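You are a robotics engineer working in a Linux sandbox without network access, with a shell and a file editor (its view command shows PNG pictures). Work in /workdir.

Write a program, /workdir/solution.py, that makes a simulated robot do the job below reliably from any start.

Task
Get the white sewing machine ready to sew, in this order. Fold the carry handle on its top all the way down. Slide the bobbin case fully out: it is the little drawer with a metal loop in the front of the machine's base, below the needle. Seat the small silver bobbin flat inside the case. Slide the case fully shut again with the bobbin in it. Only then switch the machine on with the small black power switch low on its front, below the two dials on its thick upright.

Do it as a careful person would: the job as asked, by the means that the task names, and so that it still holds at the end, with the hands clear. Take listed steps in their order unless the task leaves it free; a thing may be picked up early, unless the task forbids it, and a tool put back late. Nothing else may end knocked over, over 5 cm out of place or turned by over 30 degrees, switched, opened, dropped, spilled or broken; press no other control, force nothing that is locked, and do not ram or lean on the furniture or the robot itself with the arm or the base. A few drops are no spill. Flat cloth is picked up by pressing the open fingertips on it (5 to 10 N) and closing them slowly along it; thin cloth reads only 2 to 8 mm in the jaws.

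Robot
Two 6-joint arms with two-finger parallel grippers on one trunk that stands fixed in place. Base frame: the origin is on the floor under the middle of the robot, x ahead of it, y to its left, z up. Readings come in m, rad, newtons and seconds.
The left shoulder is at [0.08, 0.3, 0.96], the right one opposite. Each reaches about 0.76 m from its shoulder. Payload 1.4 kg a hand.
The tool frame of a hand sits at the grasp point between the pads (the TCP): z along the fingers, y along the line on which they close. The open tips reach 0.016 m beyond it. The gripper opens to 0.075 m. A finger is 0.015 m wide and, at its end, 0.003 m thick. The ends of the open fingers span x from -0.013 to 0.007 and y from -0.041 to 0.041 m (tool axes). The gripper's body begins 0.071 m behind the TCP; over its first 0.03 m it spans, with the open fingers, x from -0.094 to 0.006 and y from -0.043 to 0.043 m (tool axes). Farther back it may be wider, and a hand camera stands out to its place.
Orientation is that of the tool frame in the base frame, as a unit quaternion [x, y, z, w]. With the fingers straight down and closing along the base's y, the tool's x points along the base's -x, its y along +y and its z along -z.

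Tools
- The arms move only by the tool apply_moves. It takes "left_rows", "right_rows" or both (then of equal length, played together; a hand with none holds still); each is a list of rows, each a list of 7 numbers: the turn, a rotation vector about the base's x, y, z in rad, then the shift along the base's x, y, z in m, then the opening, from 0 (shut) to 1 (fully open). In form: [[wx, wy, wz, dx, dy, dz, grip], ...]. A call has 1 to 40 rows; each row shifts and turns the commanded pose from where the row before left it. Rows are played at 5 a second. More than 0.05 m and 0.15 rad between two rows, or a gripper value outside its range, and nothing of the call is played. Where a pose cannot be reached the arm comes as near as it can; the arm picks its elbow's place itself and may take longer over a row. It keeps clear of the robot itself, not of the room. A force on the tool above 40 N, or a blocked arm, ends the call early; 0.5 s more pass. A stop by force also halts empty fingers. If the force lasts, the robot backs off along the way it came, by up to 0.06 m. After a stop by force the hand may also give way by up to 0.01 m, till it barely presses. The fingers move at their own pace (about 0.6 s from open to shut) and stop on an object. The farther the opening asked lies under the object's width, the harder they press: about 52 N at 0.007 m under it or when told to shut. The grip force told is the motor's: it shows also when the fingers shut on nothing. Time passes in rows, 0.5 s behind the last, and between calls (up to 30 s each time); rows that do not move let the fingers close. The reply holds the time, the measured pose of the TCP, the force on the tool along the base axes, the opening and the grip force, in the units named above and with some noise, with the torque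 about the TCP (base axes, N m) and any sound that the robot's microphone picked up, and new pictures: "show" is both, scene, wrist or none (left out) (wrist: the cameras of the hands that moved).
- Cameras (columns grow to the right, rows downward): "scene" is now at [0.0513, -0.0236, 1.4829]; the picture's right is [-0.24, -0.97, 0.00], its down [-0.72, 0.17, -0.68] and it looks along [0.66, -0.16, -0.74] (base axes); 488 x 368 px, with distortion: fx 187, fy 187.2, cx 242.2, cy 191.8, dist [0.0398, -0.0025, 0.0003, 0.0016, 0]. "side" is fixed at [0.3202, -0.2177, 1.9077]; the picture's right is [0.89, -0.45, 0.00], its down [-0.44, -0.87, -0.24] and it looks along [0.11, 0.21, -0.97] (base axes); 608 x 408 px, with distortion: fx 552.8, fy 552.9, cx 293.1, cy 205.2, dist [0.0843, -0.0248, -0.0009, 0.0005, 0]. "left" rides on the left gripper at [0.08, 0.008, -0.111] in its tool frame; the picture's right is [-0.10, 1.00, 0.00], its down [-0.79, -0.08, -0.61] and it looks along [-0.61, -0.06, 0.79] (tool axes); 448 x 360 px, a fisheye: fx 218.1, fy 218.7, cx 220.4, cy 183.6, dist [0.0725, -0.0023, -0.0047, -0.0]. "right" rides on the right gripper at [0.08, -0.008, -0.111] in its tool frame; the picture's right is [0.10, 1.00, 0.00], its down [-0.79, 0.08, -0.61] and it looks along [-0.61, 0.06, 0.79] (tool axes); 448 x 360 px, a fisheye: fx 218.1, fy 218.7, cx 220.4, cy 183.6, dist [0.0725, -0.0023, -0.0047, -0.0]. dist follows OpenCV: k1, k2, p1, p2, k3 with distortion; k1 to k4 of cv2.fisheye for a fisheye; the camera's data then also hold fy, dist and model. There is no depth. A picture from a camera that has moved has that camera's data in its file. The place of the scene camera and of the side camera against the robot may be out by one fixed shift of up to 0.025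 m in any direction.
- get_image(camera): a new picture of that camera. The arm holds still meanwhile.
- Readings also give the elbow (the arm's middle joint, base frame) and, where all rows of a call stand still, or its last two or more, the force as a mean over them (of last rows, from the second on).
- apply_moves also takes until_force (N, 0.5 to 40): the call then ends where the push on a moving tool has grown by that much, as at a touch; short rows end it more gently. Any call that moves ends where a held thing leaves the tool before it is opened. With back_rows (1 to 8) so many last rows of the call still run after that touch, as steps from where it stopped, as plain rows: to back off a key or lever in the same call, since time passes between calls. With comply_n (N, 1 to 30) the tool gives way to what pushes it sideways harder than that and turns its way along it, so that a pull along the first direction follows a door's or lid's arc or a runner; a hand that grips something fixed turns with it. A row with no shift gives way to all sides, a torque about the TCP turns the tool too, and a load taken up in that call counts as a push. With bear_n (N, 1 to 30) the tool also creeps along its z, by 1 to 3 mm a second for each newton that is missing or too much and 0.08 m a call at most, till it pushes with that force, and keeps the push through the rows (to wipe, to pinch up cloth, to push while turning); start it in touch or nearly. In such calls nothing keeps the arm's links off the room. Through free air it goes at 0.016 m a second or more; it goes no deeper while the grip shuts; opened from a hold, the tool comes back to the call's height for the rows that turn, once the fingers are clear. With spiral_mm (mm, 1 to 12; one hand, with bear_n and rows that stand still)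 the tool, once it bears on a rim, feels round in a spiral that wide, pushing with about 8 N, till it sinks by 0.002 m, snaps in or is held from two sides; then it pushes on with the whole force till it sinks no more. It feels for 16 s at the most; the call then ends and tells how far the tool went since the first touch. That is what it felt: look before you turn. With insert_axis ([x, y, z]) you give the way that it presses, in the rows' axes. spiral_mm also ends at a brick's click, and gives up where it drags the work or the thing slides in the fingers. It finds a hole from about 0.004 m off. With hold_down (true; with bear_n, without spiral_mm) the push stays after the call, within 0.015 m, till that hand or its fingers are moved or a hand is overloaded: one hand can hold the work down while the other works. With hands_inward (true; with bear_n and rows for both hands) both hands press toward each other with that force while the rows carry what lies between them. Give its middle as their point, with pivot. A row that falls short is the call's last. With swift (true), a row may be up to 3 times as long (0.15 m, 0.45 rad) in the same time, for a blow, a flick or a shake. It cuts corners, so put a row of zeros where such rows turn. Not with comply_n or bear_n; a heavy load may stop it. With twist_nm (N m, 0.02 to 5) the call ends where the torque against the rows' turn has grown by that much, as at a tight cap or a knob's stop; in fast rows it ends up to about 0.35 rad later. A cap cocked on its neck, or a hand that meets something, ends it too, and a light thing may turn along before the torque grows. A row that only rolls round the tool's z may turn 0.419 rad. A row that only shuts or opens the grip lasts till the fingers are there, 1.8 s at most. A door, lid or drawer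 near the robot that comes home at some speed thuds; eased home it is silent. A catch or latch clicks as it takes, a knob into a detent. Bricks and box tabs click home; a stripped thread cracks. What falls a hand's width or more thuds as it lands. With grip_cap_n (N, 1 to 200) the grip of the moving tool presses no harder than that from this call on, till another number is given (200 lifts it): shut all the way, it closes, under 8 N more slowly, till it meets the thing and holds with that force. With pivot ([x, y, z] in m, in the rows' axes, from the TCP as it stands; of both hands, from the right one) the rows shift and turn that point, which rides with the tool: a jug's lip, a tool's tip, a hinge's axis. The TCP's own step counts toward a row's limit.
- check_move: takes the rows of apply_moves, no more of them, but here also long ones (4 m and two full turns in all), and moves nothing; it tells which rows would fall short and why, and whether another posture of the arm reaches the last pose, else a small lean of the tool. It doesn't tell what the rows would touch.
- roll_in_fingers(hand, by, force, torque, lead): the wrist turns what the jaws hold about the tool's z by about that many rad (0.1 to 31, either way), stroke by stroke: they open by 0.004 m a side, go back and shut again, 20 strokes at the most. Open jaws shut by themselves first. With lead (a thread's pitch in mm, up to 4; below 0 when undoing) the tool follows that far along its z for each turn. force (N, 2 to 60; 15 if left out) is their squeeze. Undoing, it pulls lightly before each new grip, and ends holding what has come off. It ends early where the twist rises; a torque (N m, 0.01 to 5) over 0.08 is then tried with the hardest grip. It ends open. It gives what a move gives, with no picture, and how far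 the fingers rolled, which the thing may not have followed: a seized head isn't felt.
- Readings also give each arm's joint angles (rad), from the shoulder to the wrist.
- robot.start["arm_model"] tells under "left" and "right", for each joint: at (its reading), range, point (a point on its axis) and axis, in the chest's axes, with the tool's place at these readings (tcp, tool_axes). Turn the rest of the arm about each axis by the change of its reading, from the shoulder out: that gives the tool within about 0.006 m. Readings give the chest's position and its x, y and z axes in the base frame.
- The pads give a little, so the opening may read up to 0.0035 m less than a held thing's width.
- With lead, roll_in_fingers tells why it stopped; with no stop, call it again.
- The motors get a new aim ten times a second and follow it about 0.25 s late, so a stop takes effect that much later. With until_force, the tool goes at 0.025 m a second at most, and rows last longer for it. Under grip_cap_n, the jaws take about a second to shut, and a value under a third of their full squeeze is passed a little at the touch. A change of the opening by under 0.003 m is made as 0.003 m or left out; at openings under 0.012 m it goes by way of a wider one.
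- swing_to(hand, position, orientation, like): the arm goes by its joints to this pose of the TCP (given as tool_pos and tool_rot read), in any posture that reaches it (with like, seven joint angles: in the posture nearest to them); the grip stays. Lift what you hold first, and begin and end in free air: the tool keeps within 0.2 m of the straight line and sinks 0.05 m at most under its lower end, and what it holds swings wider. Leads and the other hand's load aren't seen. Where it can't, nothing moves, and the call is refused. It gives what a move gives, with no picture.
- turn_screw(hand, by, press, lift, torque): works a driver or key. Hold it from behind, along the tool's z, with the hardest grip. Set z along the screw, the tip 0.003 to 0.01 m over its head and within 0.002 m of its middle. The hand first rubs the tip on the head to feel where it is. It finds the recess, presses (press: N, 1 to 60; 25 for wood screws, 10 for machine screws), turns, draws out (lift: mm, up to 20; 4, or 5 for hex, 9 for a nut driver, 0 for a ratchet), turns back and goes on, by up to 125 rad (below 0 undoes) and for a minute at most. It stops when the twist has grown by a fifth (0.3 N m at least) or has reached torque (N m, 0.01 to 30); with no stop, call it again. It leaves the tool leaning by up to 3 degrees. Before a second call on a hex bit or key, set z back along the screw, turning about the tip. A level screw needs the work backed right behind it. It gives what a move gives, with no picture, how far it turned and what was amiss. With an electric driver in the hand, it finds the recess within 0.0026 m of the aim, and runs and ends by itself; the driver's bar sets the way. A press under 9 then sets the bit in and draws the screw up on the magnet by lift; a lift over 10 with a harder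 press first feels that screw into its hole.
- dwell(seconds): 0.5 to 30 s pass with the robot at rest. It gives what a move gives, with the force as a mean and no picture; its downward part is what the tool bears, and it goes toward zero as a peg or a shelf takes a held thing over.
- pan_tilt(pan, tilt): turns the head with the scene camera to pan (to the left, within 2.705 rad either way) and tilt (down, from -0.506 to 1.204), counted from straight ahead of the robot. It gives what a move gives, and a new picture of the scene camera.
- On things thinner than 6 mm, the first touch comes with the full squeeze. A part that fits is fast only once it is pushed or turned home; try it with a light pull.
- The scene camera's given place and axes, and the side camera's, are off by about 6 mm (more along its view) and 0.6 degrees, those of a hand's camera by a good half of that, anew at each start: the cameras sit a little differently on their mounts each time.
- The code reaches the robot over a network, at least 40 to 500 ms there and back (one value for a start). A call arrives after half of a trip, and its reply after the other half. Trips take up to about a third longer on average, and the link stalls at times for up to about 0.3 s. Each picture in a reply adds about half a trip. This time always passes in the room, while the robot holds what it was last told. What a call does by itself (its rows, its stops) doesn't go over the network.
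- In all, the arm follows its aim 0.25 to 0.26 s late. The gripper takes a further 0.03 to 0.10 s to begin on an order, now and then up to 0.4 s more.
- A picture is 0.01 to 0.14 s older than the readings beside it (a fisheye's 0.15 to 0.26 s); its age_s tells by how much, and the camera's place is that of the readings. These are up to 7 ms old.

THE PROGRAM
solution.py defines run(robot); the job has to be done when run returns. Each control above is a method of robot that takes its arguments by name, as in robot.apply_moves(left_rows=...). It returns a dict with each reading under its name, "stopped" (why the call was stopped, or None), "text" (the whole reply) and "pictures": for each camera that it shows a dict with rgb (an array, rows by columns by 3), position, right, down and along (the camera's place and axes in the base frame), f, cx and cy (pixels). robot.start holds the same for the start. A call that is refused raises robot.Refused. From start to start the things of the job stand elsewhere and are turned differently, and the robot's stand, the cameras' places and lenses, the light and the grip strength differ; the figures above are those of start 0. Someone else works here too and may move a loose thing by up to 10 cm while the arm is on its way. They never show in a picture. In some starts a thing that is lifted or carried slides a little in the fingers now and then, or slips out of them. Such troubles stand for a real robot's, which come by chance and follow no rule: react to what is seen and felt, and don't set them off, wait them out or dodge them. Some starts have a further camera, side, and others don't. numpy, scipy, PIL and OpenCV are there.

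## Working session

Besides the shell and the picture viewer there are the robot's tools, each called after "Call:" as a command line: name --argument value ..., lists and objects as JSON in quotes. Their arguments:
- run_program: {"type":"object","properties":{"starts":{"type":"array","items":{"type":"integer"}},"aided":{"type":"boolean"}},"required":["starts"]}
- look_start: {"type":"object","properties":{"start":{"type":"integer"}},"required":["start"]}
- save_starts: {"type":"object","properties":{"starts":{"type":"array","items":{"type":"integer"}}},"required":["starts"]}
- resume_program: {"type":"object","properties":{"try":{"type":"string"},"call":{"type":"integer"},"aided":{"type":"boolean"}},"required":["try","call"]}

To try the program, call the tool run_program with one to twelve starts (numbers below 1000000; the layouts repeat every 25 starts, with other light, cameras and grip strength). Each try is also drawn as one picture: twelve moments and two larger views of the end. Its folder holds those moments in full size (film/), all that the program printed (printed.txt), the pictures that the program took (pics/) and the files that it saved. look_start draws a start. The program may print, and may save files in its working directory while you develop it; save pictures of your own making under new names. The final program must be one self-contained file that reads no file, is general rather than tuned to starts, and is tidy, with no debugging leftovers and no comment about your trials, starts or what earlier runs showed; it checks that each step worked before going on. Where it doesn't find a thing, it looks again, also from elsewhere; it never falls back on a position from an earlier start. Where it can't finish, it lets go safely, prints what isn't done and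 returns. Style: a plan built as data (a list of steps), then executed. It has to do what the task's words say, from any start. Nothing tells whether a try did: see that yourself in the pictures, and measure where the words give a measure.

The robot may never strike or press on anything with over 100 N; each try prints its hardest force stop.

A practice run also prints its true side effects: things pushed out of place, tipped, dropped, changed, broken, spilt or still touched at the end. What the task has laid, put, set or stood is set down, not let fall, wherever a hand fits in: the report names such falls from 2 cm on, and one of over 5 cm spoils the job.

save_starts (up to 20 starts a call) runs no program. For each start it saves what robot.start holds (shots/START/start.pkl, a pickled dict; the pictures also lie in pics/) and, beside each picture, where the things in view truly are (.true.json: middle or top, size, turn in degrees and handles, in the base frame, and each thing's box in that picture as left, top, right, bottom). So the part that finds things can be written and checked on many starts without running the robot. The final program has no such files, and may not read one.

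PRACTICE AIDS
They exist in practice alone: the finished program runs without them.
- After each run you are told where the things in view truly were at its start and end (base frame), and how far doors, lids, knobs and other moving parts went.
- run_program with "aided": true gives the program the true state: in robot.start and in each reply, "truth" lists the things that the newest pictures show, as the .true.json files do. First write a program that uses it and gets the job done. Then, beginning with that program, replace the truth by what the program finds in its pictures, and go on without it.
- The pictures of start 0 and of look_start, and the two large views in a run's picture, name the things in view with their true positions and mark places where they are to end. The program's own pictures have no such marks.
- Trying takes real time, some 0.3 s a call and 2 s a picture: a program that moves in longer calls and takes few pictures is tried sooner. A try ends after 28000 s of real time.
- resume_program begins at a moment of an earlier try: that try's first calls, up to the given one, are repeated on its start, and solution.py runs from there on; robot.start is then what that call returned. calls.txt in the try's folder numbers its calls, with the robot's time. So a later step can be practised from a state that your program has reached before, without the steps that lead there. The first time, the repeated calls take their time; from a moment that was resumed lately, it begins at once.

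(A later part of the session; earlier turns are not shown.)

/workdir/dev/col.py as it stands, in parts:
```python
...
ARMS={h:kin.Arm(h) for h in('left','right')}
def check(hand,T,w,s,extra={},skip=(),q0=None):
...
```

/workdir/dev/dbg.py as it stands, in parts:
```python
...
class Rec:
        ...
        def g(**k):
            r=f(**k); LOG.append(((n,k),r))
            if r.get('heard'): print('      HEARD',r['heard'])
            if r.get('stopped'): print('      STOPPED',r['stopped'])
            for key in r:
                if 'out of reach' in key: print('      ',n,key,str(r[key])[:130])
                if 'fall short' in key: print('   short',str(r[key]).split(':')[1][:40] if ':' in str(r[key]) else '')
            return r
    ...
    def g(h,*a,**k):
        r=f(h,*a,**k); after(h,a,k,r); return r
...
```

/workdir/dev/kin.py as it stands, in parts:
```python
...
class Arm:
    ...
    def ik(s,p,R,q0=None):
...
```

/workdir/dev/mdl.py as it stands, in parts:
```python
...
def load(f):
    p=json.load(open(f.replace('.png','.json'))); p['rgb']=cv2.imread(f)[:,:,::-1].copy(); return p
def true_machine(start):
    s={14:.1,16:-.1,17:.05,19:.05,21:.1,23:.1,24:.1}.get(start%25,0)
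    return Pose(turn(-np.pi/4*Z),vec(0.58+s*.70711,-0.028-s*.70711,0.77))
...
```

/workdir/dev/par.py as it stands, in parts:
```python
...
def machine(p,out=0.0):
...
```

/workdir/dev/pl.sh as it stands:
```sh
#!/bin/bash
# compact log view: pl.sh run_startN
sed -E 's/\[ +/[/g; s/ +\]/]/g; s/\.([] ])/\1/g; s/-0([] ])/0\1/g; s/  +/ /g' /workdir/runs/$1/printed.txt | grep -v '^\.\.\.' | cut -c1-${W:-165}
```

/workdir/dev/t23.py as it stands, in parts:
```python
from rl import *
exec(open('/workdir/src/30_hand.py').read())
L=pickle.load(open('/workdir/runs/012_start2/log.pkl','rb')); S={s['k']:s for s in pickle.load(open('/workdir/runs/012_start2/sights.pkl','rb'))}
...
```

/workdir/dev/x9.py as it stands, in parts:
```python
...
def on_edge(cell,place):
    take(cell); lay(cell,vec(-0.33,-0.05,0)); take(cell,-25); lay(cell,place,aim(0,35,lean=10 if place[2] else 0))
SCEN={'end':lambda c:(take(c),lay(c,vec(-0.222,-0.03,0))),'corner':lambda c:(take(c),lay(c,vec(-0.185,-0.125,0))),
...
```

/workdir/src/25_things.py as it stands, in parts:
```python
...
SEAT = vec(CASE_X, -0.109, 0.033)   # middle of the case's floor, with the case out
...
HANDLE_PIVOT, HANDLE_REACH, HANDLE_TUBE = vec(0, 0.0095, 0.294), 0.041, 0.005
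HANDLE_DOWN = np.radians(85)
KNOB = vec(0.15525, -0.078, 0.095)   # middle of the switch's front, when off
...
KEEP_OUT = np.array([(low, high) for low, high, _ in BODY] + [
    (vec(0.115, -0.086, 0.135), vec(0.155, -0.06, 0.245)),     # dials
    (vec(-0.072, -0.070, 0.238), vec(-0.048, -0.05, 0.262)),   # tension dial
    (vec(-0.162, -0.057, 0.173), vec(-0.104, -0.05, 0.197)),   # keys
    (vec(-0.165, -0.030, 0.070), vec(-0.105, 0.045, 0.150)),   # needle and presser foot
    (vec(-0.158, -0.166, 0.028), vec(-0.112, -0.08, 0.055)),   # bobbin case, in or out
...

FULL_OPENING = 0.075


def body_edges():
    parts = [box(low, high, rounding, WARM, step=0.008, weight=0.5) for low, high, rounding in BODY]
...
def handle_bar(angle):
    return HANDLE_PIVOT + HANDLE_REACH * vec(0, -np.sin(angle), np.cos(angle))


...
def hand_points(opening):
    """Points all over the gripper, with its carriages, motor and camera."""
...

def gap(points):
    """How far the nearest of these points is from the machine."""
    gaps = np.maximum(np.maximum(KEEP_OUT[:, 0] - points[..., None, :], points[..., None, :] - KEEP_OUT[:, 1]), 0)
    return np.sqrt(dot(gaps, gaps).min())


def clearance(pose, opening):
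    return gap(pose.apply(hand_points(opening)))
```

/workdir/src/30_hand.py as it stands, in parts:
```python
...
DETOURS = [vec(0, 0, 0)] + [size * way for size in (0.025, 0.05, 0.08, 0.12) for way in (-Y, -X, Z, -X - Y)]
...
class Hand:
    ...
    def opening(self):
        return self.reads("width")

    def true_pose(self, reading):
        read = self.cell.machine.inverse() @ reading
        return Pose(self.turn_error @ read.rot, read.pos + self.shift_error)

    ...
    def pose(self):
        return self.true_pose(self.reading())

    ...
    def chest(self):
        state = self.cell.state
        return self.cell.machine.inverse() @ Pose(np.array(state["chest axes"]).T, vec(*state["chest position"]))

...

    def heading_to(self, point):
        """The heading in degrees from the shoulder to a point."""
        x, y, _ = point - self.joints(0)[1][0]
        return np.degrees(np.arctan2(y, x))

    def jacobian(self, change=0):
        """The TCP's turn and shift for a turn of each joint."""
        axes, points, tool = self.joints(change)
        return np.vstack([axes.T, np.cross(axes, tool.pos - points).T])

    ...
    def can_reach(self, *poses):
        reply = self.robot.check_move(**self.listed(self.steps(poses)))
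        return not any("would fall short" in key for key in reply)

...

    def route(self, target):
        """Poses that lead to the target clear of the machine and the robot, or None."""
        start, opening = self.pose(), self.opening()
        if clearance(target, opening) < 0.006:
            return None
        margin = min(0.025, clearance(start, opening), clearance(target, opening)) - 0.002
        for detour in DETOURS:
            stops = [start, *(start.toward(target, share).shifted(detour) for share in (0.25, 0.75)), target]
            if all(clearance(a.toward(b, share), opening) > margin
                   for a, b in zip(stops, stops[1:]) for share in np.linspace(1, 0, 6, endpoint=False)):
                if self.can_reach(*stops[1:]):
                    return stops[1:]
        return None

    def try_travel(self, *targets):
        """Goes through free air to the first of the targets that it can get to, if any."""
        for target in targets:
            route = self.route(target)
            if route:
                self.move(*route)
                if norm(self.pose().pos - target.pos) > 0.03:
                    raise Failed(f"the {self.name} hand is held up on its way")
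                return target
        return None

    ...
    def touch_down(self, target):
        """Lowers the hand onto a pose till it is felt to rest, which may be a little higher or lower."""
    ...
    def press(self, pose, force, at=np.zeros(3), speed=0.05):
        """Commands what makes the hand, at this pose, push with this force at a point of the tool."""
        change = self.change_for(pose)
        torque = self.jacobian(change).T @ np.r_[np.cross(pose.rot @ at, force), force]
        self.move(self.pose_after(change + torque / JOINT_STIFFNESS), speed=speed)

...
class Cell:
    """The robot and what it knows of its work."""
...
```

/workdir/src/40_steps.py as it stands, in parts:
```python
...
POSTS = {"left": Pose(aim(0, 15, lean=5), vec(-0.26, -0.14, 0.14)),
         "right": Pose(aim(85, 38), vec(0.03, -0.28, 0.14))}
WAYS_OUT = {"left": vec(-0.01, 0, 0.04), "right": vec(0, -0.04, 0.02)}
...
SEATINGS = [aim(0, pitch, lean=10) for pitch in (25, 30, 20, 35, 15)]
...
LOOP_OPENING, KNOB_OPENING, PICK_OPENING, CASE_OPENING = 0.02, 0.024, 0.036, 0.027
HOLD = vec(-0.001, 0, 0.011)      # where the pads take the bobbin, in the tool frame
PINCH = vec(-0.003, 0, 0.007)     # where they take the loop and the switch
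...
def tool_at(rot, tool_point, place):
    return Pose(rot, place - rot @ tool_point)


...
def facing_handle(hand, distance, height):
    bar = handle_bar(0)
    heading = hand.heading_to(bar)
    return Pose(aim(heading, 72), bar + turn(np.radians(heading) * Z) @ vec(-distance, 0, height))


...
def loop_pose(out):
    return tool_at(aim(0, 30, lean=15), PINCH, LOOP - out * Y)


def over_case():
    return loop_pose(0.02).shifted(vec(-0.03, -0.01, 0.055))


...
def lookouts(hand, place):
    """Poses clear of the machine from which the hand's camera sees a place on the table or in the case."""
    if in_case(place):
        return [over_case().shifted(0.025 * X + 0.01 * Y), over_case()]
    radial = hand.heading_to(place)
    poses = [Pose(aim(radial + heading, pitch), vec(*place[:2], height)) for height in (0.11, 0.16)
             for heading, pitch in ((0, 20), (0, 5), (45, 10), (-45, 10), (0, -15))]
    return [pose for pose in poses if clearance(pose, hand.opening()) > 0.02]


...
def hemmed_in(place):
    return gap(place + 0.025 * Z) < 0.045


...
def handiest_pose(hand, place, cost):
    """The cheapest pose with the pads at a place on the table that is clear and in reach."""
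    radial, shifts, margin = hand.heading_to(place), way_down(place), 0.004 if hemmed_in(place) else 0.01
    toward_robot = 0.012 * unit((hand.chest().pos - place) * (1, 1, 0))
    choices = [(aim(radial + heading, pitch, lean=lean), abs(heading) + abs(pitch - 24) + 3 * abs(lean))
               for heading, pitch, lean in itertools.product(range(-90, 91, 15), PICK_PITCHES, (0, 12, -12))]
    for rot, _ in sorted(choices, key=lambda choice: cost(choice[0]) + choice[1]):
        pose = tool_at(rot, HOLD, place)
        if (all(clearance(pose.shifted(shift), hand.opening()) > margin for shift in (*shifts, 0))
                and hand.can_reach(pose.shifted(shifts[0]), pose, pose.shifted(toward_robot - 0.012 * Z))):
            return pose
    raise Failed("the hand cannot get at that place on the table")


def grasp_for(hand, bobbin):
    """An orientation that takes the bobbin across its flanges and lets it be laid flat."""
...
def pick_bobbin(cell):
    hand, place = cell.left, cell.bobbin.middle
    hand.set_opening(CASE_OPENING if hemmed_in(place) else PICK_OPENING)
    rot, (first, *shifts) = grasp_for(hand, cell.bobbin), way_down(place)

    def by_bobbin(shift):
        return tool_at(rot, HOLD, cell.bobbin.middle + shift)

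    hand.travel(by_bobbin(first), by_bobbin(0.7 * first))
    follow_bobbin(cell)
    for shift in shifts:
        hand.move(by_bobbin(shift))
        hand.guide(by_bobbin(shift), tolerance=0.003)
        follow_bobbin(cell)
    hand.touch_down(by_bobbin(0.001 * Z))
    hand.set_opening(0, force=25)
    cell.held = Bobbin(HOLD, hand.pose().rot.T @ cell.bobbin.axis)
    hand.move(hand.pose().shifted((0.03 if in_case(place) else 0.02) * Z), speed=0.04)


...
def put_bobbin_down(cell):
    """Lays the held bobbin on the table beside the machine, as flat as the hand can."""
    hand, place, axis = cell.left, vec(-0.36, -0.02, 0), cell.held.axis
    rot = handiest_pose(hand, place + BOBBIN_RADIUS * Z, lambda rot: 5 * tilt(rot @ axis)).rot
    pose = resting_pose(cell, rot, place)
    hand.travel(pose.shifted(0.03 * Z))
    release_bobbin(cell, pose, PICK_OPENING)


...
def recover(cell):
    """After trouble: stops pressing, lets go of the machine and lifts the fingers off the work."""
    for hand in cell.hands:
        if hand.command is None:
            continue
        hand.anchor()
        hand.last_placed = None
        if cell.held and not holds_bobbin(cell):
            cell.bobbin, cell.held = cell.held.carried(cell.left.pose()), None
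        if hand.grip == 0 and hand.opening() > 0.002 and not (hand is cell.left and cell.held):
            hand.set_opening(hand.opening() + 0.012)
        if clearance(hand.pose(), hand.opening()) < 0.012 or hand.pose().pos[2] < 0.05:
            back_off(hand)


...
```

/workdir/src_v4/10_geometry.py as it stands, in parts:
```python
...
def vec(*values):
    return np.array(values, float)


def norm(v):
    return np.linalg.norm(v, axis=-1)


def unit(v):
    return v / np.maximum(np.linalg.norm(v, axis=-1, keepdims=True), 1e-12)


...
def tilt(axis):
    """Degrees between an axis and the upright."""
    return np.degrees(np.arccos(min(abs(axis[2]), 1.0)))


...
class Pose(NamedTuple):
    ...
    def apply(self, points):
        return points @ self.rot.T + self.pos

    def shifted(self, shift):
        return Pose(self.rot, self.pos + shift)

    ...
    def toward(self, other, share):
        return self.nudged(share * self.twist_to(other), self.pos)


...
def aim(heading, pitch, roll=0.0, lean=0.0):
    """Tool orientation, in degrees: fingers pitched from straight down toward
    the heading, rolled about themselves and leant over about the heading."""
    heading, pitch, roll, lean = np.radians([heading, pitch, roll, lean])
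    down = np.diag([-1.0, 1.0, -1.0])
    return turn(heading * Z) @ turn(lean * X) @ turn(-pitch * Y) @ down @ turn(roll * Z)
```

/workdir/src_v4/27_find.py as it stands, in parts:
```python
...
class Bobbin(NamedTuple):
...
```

View /workdir/runs/024_start205/film.png

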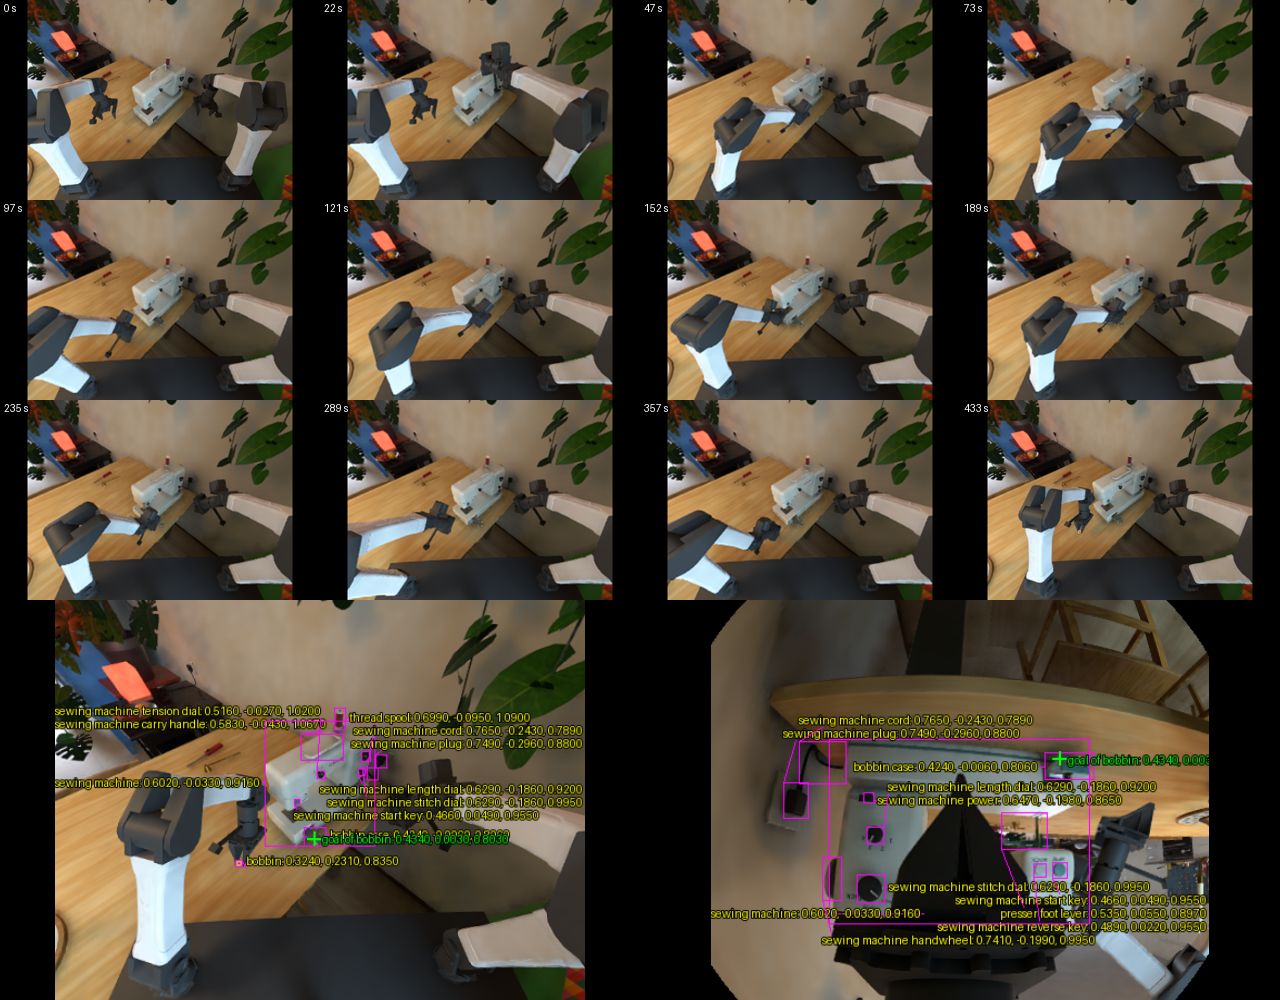

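```bash
cd /workdir; python3 - <<'E'
import re
p='src/25_things.py'; s=open(p).read()
s=s[:s.index('\n\ndef clearance(pose, opening):')]
s=s.replace("FULL_OPENING = 0.075\n","FULL_OPENING = 0.075\nWRIST = vec(-0.044, 0, -0.185)   # in the tool frame\nWRIST_MOTOR_REACH, WRIST_MOTOR_RADIUS = 0.07, 0.045\n")
open(p,'w').write(s)

p='src/30_hand.py'; s=open(p).read()
old=s[s.index('    def heading_to('):s.index('    def jacobian(')]
new='''    def shoulder(self):
        return self.chest().apply(vec(*self.robot.start["arm_model"][self.name]["point"][0]))

    def heading_to(self, point):
        """The heading in degrees from the shoulder to a point."""
        x, y, _ = point - self.shoulder()
        return np.degrees(np.arctan2(y, x))

    def clearance(self, pose):
        """How far the gripper and the motor that stands out from the wrist stay from the machine at a pose."""
        wrist = pose.apply(WRIST)
        outward = unit(np.cross(pose.rot[:, 2], np.cross(Z, wrist - self.shoulder())))
        return min(gap(pose.apply(hand_points(self.opening()))),
                   gap(wrist + WRIST_MOTOR_REACH * outward) - WRIST_MOTOR_RADIUS)

'''
s=s.replace(old,new)
old=s[s.index('    def route('):s.index('    def try_travel(')]
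new='''    def route(self, target):
        """Poses that lead to the target clear of the machine and the robot, or None.

        Where it can, the way leaves more room than its ends have."""
        if self.clearance(target) < 0.006:
            return None
        start = self.pose()
        ends = [(pose.pos, self.clearance(pose)) for pose in (start, target)]

        def is_clear(pose, widening):
            rooms = [room + widening * norm(pose.pos - end) for end, room in ends]
            return self.clearance(pose) > min(0.025, *rooms) - 0.002

        for widening, detour in itertools.product((0.2, 0.0), DETOURS):
            stops = [start, *(start.toward(target, share).shifted(detour) for share in (0.25, 0.75)), target]
            if all(is_clear(a.toward(b, share), widening)
                   for a, b in zip(stops, stops[1:]) for share in np.linspace(1, 0, 6, endpoint=False)):
                if self.can_reach(*stops[1:]):
                    return stops[1:]
        return None

'''
s=s.replace(old,new); open(p,'w').write(s)

p='src/40_steps.py'; s=open(p).read()
s=s.replace("clearance(pose, hand.opening())","hand.clearance(pose)").replace("clearance(pose.shifted(shift), hand.opening())","hand.clearance(pose.shifted(shift))").replace("clearance(hand.pose(), hand.opening())","hand.clearance(hand.pose())")
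s=s.replace("vec(-0.36, -0.02, 0), cell.held.axis","vec(-0.42, 0, 0), cell.held.axis")
s=s.replace('''    hand.touch_down(by_bobbin(0.001 * Z))
''','''    hand.touch_down(by_bobbin(0.001 * Z))
    hand.press(hand.pose(), -5 * Z)
''')
open(p,'w').write(s)
E
grep -n 'clearance' src/*.py; cd dev; cat > fake.py <<'E'
from col import *
for f in sorted(glob.glob('/workdir/src/[345]*.py')): exec(compile(open(f).read(),f,'exec'))
class FR:
    def __init__(s,n): s.start=pickle.load(open(f'/workdir/shots/{n}/start.pkl','rb'))
def fake(n):
    c=Cell(FR(n)); c.machine=true_machine(n)
    for h in c.hands:
        h.w=0.075; h.opening=(lambda h: lambda: h.w)(h); h.P=h.pose(); h.pose=(lambda h: lambda: h.P)(h)
        h.can_reach=(lambda h: lambda *ps: all(ARMS[h.name].ik((c.machine@p).pos,(c.machine@p).rot)[1]<1e-3 for p in ps))(h)
    return c
E
cat > t44.py <<'E'
from fake import *
def go(h,name,T,w):
    h.w=w; r=h.route(T); d=None if r is None else ((r[0].pos-h.P.toward(T,.25).pos)*1000).round()
    wr=T.apply(WRIST); out=unit(np.cross(T.rot[:,2],np.cross(Z,wr-h.shoulder())))
    q,e,m,D,_=check(h.name,T,w,S); 
    print(f'  {name:10s} cl {h.clearance(T)*1000:4.0f} motor {(gap(wr+0.07*out)-0.045)*1000:4.0f} (cyl {min(x for x,k,o in D if k=="wrist" and o not in("table","wall"))*1000:.0f}) detour {d}'); h.P=T
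for n,S in ((16,-.1),(0,0),(14,.1)):
    c=fake(n); l,r=c.hands; print('layout',n)
    go(r,'post',POSTS['right'],.075); go(r,'face',facing_handle(r,.21,-.03),0); go(r,'face2',facing_handle(r,.16,0),0)
    r.P=tool_at(r.P.rot,vec(0.006,0,-0.004),handle_bar(HANDLE_DOWN)+HANDLE_TUBE*Z).shifted(WAYS_OUT['right'])
    go(r,'face',facing_handle(r,.21,-.03),0); go(r,'post',POSTS['right'],0)
    go(l,'post',POSTS['left'],.02); go(l,'overcase',over_case(),.02); go(l,'(loop0)',loop_pose(0),.02); l.P=loop_pose(.052).shifted(WAYS_OUT['left'])
    b=vec(-.35,-.06,.006); go(l,'lookout',lookouts(l,b)[0],.027); l.w=.036; rot=grasp_for(l,Bobbin(b,Z)); go(l,'over',tool_at(rot,HOLD,b+.09*Z),.036)
    l.P=tool_at(rot,HOLD,b+.02*Z); seat=tool_at(SEATINGS[0],HOLD,SEAT+.007*Z)
    go(l,'low',seat.shifted(vec(-.065,-.022,-.012)),.02); go(l,'high',seat.shifted(vec(-.05,-.01,.022)),.02); go(l,'(seat)',seat,.027); l.P=seat.shifted(vec(0,-.004,.032))
    go(l,'overcase',over_case(),.027); l.P=loop_pose(0).shifted(WAYS_OUT['left']); go(l,'post',POSTS['left'],.02)
    go(r,'readsw',Pose(aim(65,55,-85),vec(.125,-.135,.13)),.024); g=tool_at(aim(70,80,-90),PINCH,KNOB); go(r,'clear',g.shifted(-.04*Y),.024); r.P=g.shifted(-.04*Y+.01*X)
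    go(r,'readsw',Pose(aim(65,55,-85),vec(.125,-.135,.13)),.024); go(r,'post',POSTS['right'],.024)
    l.P=seat.shifted(.022*Z); go(l,'case->end',tool_at(aim(12,42),HOLD,vec(-.258,-.038,.03)),.02)
E
python3 t44.py
```

```text
src/30_hand.py:83:    def clearance(self, pose):
src/30_hand.py:151:        if self.clearance(target) < 0.006:
src/30_hand.py:154:        ends = [(pose.pos, self.clearance(pose)) for pose in (start, target)]
src/30_hand.py:158:            return self.clearance(pose) > min(0.025, *rooms) - 0.002
src/40_steps.py:206:    return [pose for pose in poses if hand.clearance(pose) > 0.02]
src/40_steps.py:256:        if (all(hand.clearance(pose.shifted(shift)) > margin for shift in (*shifts, 0))
src/40_steps.py:443:        if hand.clearance(hand.pose()) < 0.012 or hand.pose().pos[2] < 0.05:
layout 16
  post       cl  157 motor  210 (cyl 285) detour [0. 0. 0.]
  face       cl  121 motor  277 (cyl 281) detour [0. 0. 0.]
  face2      cl   92 motor  246 (cyl 243) detour [0. 0. 0.]
  face       cl  121 motor  277 (cyl 281) detour [0. 0. 0.]
  post       cl  159 motor  210 (cyl 285) detour [0. 0. 0.]
  post       cl   44 motor   81 (cyl 86) detour [-80.   0.   0.]
  overcase   cl   30 motor  106 (cyl 100) detour [0. 0. 0.]
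  (loop0)    cl    0 motor   67 (cyl 60) detour None
  lookout    cl   81 motor   85 (cyl 83) detour [  0. -25.   0.]
  over       cl   93 motor  106 (cyl 103) detour [0. 0. 0.]
  low        cl   28 motor   77 (cyl 79) detour [  0. -25.   0.]
  high       cl   20 motor   62 (cyl 64) detour [0. 0. 0.]
  (seat)     cl    0 motor   41 (cyl 39) detour None
  overcase   cl   29 motor  106 (cyl 100) detour [0. 0. 0.]
  post       cl   44 motor   81 (cyl 86) detour [0. 0. 0.]
  readsw     cl   28 motor  108 (cyl 177) detour [0. 0. 0.]
  clear      cl   28 motor  148 (cyl 165) detour [0. 0. 0.]
  readsw     cl   28 motor  108 (cyl 177) detour [0. 0. 0.]
  post       cl  158 motor  210 (cyl 285) detour [0. 0. 0.]
  case->end  cl   42 motor   78 (cyl 73) detour [0. 0. 0.]
layout 0
  post       cl  157 motor  212 (cyl 271) detour [0. 0. 0.]
  face       cl  112 motor  268 (cyl 271) detour [0. 0. 0.]
  face2      cl   86 motor  238 (cyl 233) detour [0. 0. 0.]
  face       cl  112 motor  268 (cyl 271) detour [0. 0. 0.]
  post       cl  159 motor  212 (cyl 271) detour [0. 0. 0.]
  post       cl   44 motor   80 (cyl 84) detour [-25.   0.   0.]
  overcase   cl   30 motor  103 (cyl 100) detour [0. 0. 0.]
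  (loop0)    cl    0 motor   66 (cyl 60) detour None
  lookout    cl   82 motor   82 (cyl 81) detour [  0. -25.   0.]
  over       cl  102 motor  104 (cyl 103) detour [0. 0. 0.]
  low        cl   28 motor   75 (cyl 78) detour [0. 0. 0.]
  high       cl   20 motor   61 (cyl 63) detour [0. 0. 0.]
  (seat)     cl    0 motor   41 (cyl 39) detour None
  overcase   cl   29 motor  103 (cyl 100) detour [0. 0. 0.]
  post       cl   44 motor   80 (cyl 84) detour [0. 0. 0.]
  readsw     cl   28 motor  111 (cyl 171) detour [0. 0. 0.]
  clear      cl   28 motor  149 (cyl 162) detour [0. 0. 0.]
  readsw     cl   28 motor  111 (cyl 171) detour [0. 0. 0.]
  post       cl  158 motor  212 (cyl 271) detour [0. 0. 0.]
  case->end  cl   42 motor   75 (cyl 72) detour [0. 0. 0.]
layout 14
  post       cl  157 motor  216 (cyl 265) detour [0. 0. 0.]
  face       cl  103 motor  261 (cyl 258) detour [0. 0. 0.]
  face2      cl   78 motor  231 (cyl 223) detour [0. 0. 0.]
  face       cl  103 motor  261 (cyl 258) detour [0. 0. 0.]
  post       cl  159 motor  216 (cyl 265) detour [0. 0. 0.]
  post       cl   44 motor   79 (cyl 84) detour [0. 0. 0.]
  overcase   cl   30 motor  101 (cyl 99) detour [0. 0. 0.]
  (loop0)    cl    0 motor   65 (cyl 59) detour None
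  lookout    cl   81 motor   81 (cyl 81) detour [  0. -25.   0.]
  over       cl  104 motor  104 (cyl 103) detour [0. 0. 0.]
  low        cl   28 motor   74 (cyl 77) detour [0. 0. 0.]
  high       cl   20 motor   60 (cyl 63) detour [0. 0. 0.]
  (seat)     cl    0 motor   41 (cyl 39) detour None
  overcase   cl   29 motor  101 (cyl 99) detour [0. 0. 0.]
  post       cl   44 motor   79 (cyl 84) detour [0. 0. 0.]
  readsw     cl   28 motor  113 (cyl 162) detour [0. 0. 0.]
  clear      cl   28 motor  149 (cyl 159) detour [0. 0. 0.]
  readsw     cl   28 motor  113 (cyl 162) detour [0. 0. 0.]
  post       cl  158 motor  216 (cyl 265) detour [0. 0. 0.]
  case->end  cl   42 motor   74 (cyl 71) detour [0. 0. 0.]
```

```bash
cd /workdir; python3 - <<'E'
p='src/25_things.py'; s=open(p).read()
s=s[:s.index('def gap(points):')]+'''def gap(points):
    """How far the nearest of these points is from the machine; below zero inside it."""
    gaps = np.maximum(KEEP_OUT[:, 0] - points[..., None, :], points[..., None, :] - KEEP_OUT[:, 1])
    return np.min(norm(np.maximum(gaps, 0)) + np.minimum(gaps.max(-1), 0))
'''
open(p,'w').write(s)
p='src/30_hand.py'; s=open(p).read()
s=s.replace("room + widening * norm(pose.pos - end) for","room + widening * max(norm(pose.pos - end) - 0.025, 0) for").replace("itertools.product((0.2, 0.0), DETOURS)","itertools.product((0.3, 0.0), DETOURS)")
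open(p,'w').write(s)
E
cd dev; cat >> t44.py <<'E'
    l.P=seat.shifted(.022*Z); print(l.clearance(l.P)); go(l,'case->put',tool_at(aim(12,-25),HOLD,vec(-.42,0,.04)),.02)
    l.P=l.true_pose(l.home); l.w=.02; print('home',l.clearance(l.P),l.P.pos); l.w=.075; print(l.clearance(l.P))
E
time python3 t44.py | grep -v 'detour \[0. 0. 0.\]'
```

```text
layout 16
  post       cl   44 motor   81 (cyl 86) detour [-80.   0.   0.]
  (loop0)    cl  -12 motor   67 (cyl 60) detour None
  lookout    cl   81 motor   85 (cyl 83) detour [  0. -25.   0.]
  low        cl   28 motor   77 (cyl 79) detour [  0. -25.   0.]
  (seat)     cl  -12 motor   41 (cyl 39) detour None
  case->end  cl   42 motor   78 (cyl 73) detour [-50. -50.   0.]
-0.002633505171202727
  case->put  cl   23 motor   23 (cyl 25) detour [-80. -80.   0.]
home 0.035768755679501725 [-0.2601  0.0999  0.1177]
0.009004528015597948
layout 0
  post       cl   44 motor   80 (cyl 84) detour [-25.   0.   0.]
  (loop0)    cl  -12 motor   66 (cyl 60) detour None
  lookout    cl   82 motor   82 (cyl 81) detour [  0. -25.   0.]
  (seat)     cl  -12 motor   41 (cyl 39) detour None
  case->end  cl   42 motor   75 (cyl 72) detour [-50. -50.   0.]
-0.002633505171202727
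  case->put  cl   15 motor   15 (cyl 14) detour [-80. -80.   0.]
home 0.1071779882328266 [-0.3608  0.1027  0.1156]
0.07972246335631548
layout 14
  (loop0)    cl  -12 motor   65 (cyl 59) detour None
  lookout    cl   81 motor   81 (cyl 81) detour [  0. -25.   0.]
  (seat)     cl  -12 motor   41 (cyl 39) detour None
  case->end  cl   42 motor   74 (cyl 71) detour [-50. -50.   0.]
-0.002633505171202727
  case->put  cl   12 motor   12 (cyl 12) detour [-80. -80.   0.]
home 0.18895675460735115 [-0.4616  0.1028  0.1153]
0.16412343167618837
real	0m2.448s
user	0m2.557s
sys	0m0.054s
```

```bash
cd /workdir; sed -i 's/vec(-0.42, 0, 0), cell.held.axis/vec(-0.42, 0.06, 0), cell.held.axis/' src/40_steps.py; cd dev; cat > t45.py <<'E'
from fake import *
for n in (16,0,14):
    c=fake(n); l=c.left; l.w=.02
    axis=aim(10,42).T@X
    T=handiest_pose(l,vec(-.42,.06,.01),lambda rot:5*tilt(rot@axis)); print(n,tilt(T.rot@axis),T.rot[:,2],l.clearance(T),l.clearance(T.shifted(.09*Z)))
    # coverage of picks and lookouts
    print('     '+' '.join(f'{x:5.2f}' for x in np.arange(-.5,-.2,.03)))
    for y in np.arange(.07,-.2,-.04):
        row=[]
        for x in np.arange(-.5,-.2,.03):
            b=vec(x,y,.006); l.w=.027; k=len(lookouts(l,b)); l.w=CASE_OPENING if hemmed_in(b) else PICK_OPENING
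            try: r=grasp_for(l,Bobbin(b,Z)); s=f'{tilt(r[:,2]):2.0f}'
            except Failed: s=' -'
            row.append(f'{s}/{k:<2d}')
        print(f'{y:5.2f}',' '.join(row))
E
time python3 t45.py
```

```text
16 24.971171129135293 [-0.1592 -0.3915 -0.9063] 0.1413777357138911 0.1487125251518322
     -0.50 -0.47 -0.44 -0.41 -0.38 -0.35 -0.32 -0.29 -0.26 -0.23
 0.07 25/10 25/10 25/10 25/10 25/10 25/10 25/10 25/10 42/0  42/0 
 0.03 15/10 25/10 25/10 25/10 25/10 25/10 25/10 25/1  42/0  42/0 
-0.01 15/10 15/10 15/10 15/10 25/10 25/8  25/7  25/1  35/0  42/0 
-0.05  5/10  5/10  5/10 15/10 15/10 25/8  25/6  25/3  25/0  35/0 
-0.09  5/10  5/10  5/10  5/10 15/8  15/8  25/7  25/3  25/0  35/0 
-0.13 15/10  5/10  5/10  5/10 15/10 15/10 25/10 25/10 25/7  25/4 
-0.17  5/10  5/10  5/10 15/10 15/10 25/10 25/10 25/10 25/10 25/10
0 24.971171129135293 [-0.2856 -0.3115 -0.9063] 0.10330407498898847 0.11781213442355296
     -0.50 -0.47 -0.44 -0.41 -0.38 -0.35 -0.32 -0.29 -0.26 -0.23
 0.07 25/10 25/10 25/10 25/10 25/10 25/10 25/10 25/4  42/2  35/0 
 0.03 25/10 25/10 25/10 25/10 25/10 25/10 25/7  25/1  35/0  42/0 
-0.01 15/10 25/10 25/10 25/10 25/8  25/8  25/6  25/1  35/0  35/0 
-0.05 15/10 15/10 25/10 25/10 25/8  25/8  25/6  25/2  25/0  35/0 
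-0.09 15/10 15/10 25/10 25/10 25/8  25/8  25/7  25/3  25/1  35/0 
-0.13  5/10 15/10 25/10 25/10 25/10 25/10 25/10 25/10 25/7  25/4 
-0.17 15/10 15/10 25/10 25/10 25/10 25/10 25/10 25/10 25/10 25/10
14 34.31718080408587 [-0.2121 -0.1484 -0.9659] 0.09666139480076642 0.10044641775453343
     -0.50 -0.47 -0.44 -0.41 -0.38 -0.35 -0.32 -0.29 -0.26 -0.23
 0.07 25/10 25/10 25/10 25/10 25/10 25/10 25/10 25/3  35/1  42/0 
 0.03 25/10 25/10 25/10 25/10 25/10 25/8  25/6  25/1  35/0  42/0 
-0.01 25/10 25/10 25/10 25/10 25/8  25/8  25/6  25/2  35/0  35/0 
-0.05 25/10 25/10 25/10 25/10 25/8  25/8  25/5  25/2  25/0  35/0 
-0.09 25/10 25/10 25/10 25/10 25/8  25/8  25/7  25/3  25/1  35/0 
-0.13 25/10 25/10 25/10 25/10 25/10 25/10 25/10 25/10 25/7  25/4 
-0.17 25/10 25/10 25/10 25/10 25/10 25/10 25/10 25/10 25/10 25/10
real	0m12.521s
user	0m12.617s
sys	0m0.076s
```

```bash
cd /workdir; sed -i 's/(-45, 10), (0, -15))\]/(-45, 10), (0, -15), (0, 35))]/' src/40_steps.py; grep -n '(0, 35))' src/40_steps.py; sed -i 's/lay(cell,vec(-0.33,-0.05,0))/lay(cell,vec(-0.42,0.04,0))/' dev/e4.py; (python3 dev/mkres.py 022_start205; cat dev/e4.py; echo "ORDER=['edge','caseedge','end']") > dev/x9.py; dev/mk.sh x9
```

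```text
205:             for heading, pitch in ((0, 20), (0, 5), (45, 10), (-45, 10), (0, -15), (0, 35))]
```

Call:
resume_program --try "022_start205" --call 141 --aided true

```text
start 205: the program ran to its end; ended at 364 s after 296 calls; force stops 2, the hardest at 40 N; side effects: none; picture: runs/025_start205/film.png
truly, at the start (base frame, m): sewing machine carry handle middle [0.583, -0.018, 1.095], turned to 0.0 degrees (shut 0.0, open 85.0); bobbin case middle [0.436, 0.019, 0.806], slid to 0.0 (shut 0.0, open 0.052); bobbin middle [0.284, 0.187, 0.776], turned -10.0 degrees; sewing machine bobbin case top [0.445, 0.028, 0.803], turned -45.0 degrees; sewing machine length dial middle [0.621, -0.178, 0.92], turned to 100.0 degrees (shut 0.0, open 150.0); presser foot lever middle [0.504, 0.053, 0.898], slid to 0.0 (shut 0.0, open 0.012); sewing machine start key middle [0.437, 0.041, 0.955], slid to -0.0 (shut 0.0, open 0.003); sewing machine stitch dial middle [0.62, -0.179, 0.995], turned to 0.0 degrees (shut 0.0, open 110.0); sewing machine reverse key middle [0.462, 0.016, 0.955], slid to -0.0 (shut 0.0, open 0.003); sewing machine tension dial middle [0.493, -0.03, 1.02], turned to 50.0 degrees (shut 0.0, open 100.0); sewing machine middle [0.58, -0.028, 0.916], turned -45.0 degrees; sewing machine plug middle [0.749, -0.296, 0.88], turned -135.0 degrees; sewing machine handwheel middle [0.733, -0.181, 0.995], turned to 0.0 degrees (shut 0.0, open 360.0); sewing machine cord middle [0.76, -0.232, 0.789]; thread spool middle [0.682, -0.081, 1.09], turned 135.0 degrees
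truly, at the end (base frame, m): sewing machine carry handle middle [0.562, -0.04, 1.067], turned to 85.0 degrees (shut 0.0, open 85.0); bobbin case middle [0.4, -0.018, 0.806], slid to 0.0518 (shut 0.0, open 0.052); bobbin middle [0.408, -0.009, 0.809], turned -54.0 degrees; sewing machine bobbin case top [0.409, -0.008, 0.803], turned -45.0 degrees; sewing machine power middle [0.639, -0.188, 0.865], slid to 0.0 (shut 0.0, open 0.01); sewing machine start key middle [0.437, 0.041, 0.955], slid to -0.0 (shut 0.0, open 0.003); sewing machine reverse key middle [0.462, 0.016, 0.955], slid to -0.0 (shut 0.0, open 0.003); presser foot lever middle [0.505, 0.053, 0.897], slid to 0.0006 (shut 0.0, open 0.012); sewing machine tension dial middle [0.493, -0.03, 1.02], turned to 50.0 degrees (shut 0.0, open 100.0); sewing machine length dial middle [0.621, -0.178, 0.92], turned to 100.0 degrees (shut 0.0, open 150.0); sewing machine middle [0.58, -0.028, 0.916], turned -45.0 degrees; sewing machine stitch dial middle [0.62, -0.179, 0.995], turned to 0.0 degrees (shut 0.0, open 110.0); sewing machine handwheel middle [0.733, -0.181, 0.995], turned to 0.0 degrees (shut 0.0, open 360.0); sewing machine plug middle [0.749, -0.296, 0.88], turned -135.0 degrees; thread spool middle [0.682, -0.081, 1.09], turned 135.0 degrees; sewing machine cord middle [0.76, -0.232, 0.789]
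truly, parts that move: sewing machine carry handle turns from 0 (shut) to 85 (open) degrees: 0 at the start, 0 to 85 on the way, 85 at the end; bobbin case slides from 0 (shut) to 52 (open) mm: 0 at the start, 0 to 52 on the way, 51.8 at the end; sewing machine length dial turns from 0 (shut) to 150 (open) degrees: 100 at the start, 100 to 100 on the way, 100 at the end; presser foot lever slides from 0 (shut) to 12 (open) mm: 0 at the start, 0 to 0.6 on the way, 0.6 at the end; sewing machine start key slides from 0 (shut) to 3 (open) mm: -0 at the start, -0 to -0 on the way, -0 at the end; sewing machine stitch dial turns from 0 (shut) to 110 (open) degrees: 0 at the start, 0 to 0 on the way, 0 at the end; sewing machine reverse key slides from 0 (shut) to 3 (open) mm: -0 at the start, -0 to -0 on the way, -0 at the end; sewing machine tension dial turns from 0 (shut) to 100 (open) degrees: 50 at the start, 50 to 50 on the way, 50 at the end
.................................................................................................................................................................................................................................................................................................................................................................................................................................................................................................................................................................................................................................................................................................................................................................................................................................................................................................................................................................................................................................................................................................................................................................................................................................................................................................................................................................................................................................................................................................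..................................................................................................................................................................................................................................................................................................................................................................................................................................................................................................................................................................................................................................................................................................................................................................................................................................................................................................................................................................................................................................................................................................
```

```bash
cd /workdir; ls; ls src dev; W=190 dev/pl.sh 025_start205 | grep -n '####\|Trouble\|STOPPED\|failed'
```

```text
__pycache__
dev
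pics
runs
shots
solution.py
src
src_v1
src_v2
src_v3
src_v4
start0
dev:
a.png
b.png
ba2.py
bs.py
cam.py
col.py
dbg.py
e1.py
e2.py
e3.py
e4.py
fake.py
gb.pkl
head.py
j1.py
j2.py
jl.py
kin.py
m_scene.png
m_side.png
mdl.py
mk.sh
mkres.py
mos.py
mosaic.py
p1.pkl
p2.pkl
par.py
pl.sh
rl.py
s0.png
s1.png
sm.py
survey.py
survey2.py
t1.py
t10.py
t11.py
t12.py
t13.py
t14.py
t15.py
t16.py
t17.py
t18.py
t19.py
t2.py
t20.py
t21.py
t22.py
t23.py
t24.py
t25.py
t26.py
t27.py
t28.py
t29.py
t3.py
t30.py
t31.py
t32.py
t33.py
t34.py
t35.py
t36.py
t37.py
t38.py
t39.py
t4.py
t40.py
t41.py
t42.py
t43.py
t44.py
t45.py
t5.py
t6.py
t7.py
t8.py
t9.py
v008.pkl
v009.pkl
x1.py
x10.py
x2.py
x3.py
x4.py
x5.py
x6.py
x7.py
x8.py
x9.py
z.py

src:
10_geometry.py
20_vision.py
25_things.py
27_find.py
30_hand.py
40_steps.py
50_plan.py
2:##### edge
23: STOPPED stopped in row 1 (left hand): the force on the tool passed its limit at 40 N (the readings are from after the stop); the commanded pose is now the measured one
24:setup failed the left hand was stopped: stopped in row 1 (left hand): the force on the tool passed its limit at 40 N (the readings are from after the stop); the commanded pose is now the mea
25:##### set | H85.0 C0.0513 P0.0 B[-413 40 6]0 M[0.58, -0.028]-45.0
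59:##### result True | H85.0 C0.052 P0.0 B[-135 -110 39]0 M[0.58, -0.028]-45.0
60:##### caseedge
81: STOPPED stopped in row 1 (left hand): the force on the tool passed its limit at 40 N (the readings are from after the stop); the commanded pose is now the measured one
82:setup failed the left hand was stopped: stopped in row 1 (left hand): the force on the tool passed its limit at 40 N (the readings are from after the stop); the commanded pose is now the mea
83:##### set | H85.0 C0.0514 P0.0 B[-415 40 6]0 M[0.58, -0.028]-45.0
117:##### result True | H85.0 C0.0519 P0.0 B[-136 -107 39]0 M[0.58, -0.028]-45.0
118:##### end
140:##### set | H85.0 C0.0515 P0.0 B[-211 -28 6]0 M[0.58, -0.028]-45.0
146:Trouble with 'seat the bobbin in the case': the hand cannot get at that place on the table.
151:Trouble with 'seat the bobbin in the case': the hand cannot get at that place on the table.
181:##### result True | H85.0 C0.0518 P0.0 B[-135 -108 39]0 M[0.58, -0.028]-45.0
```

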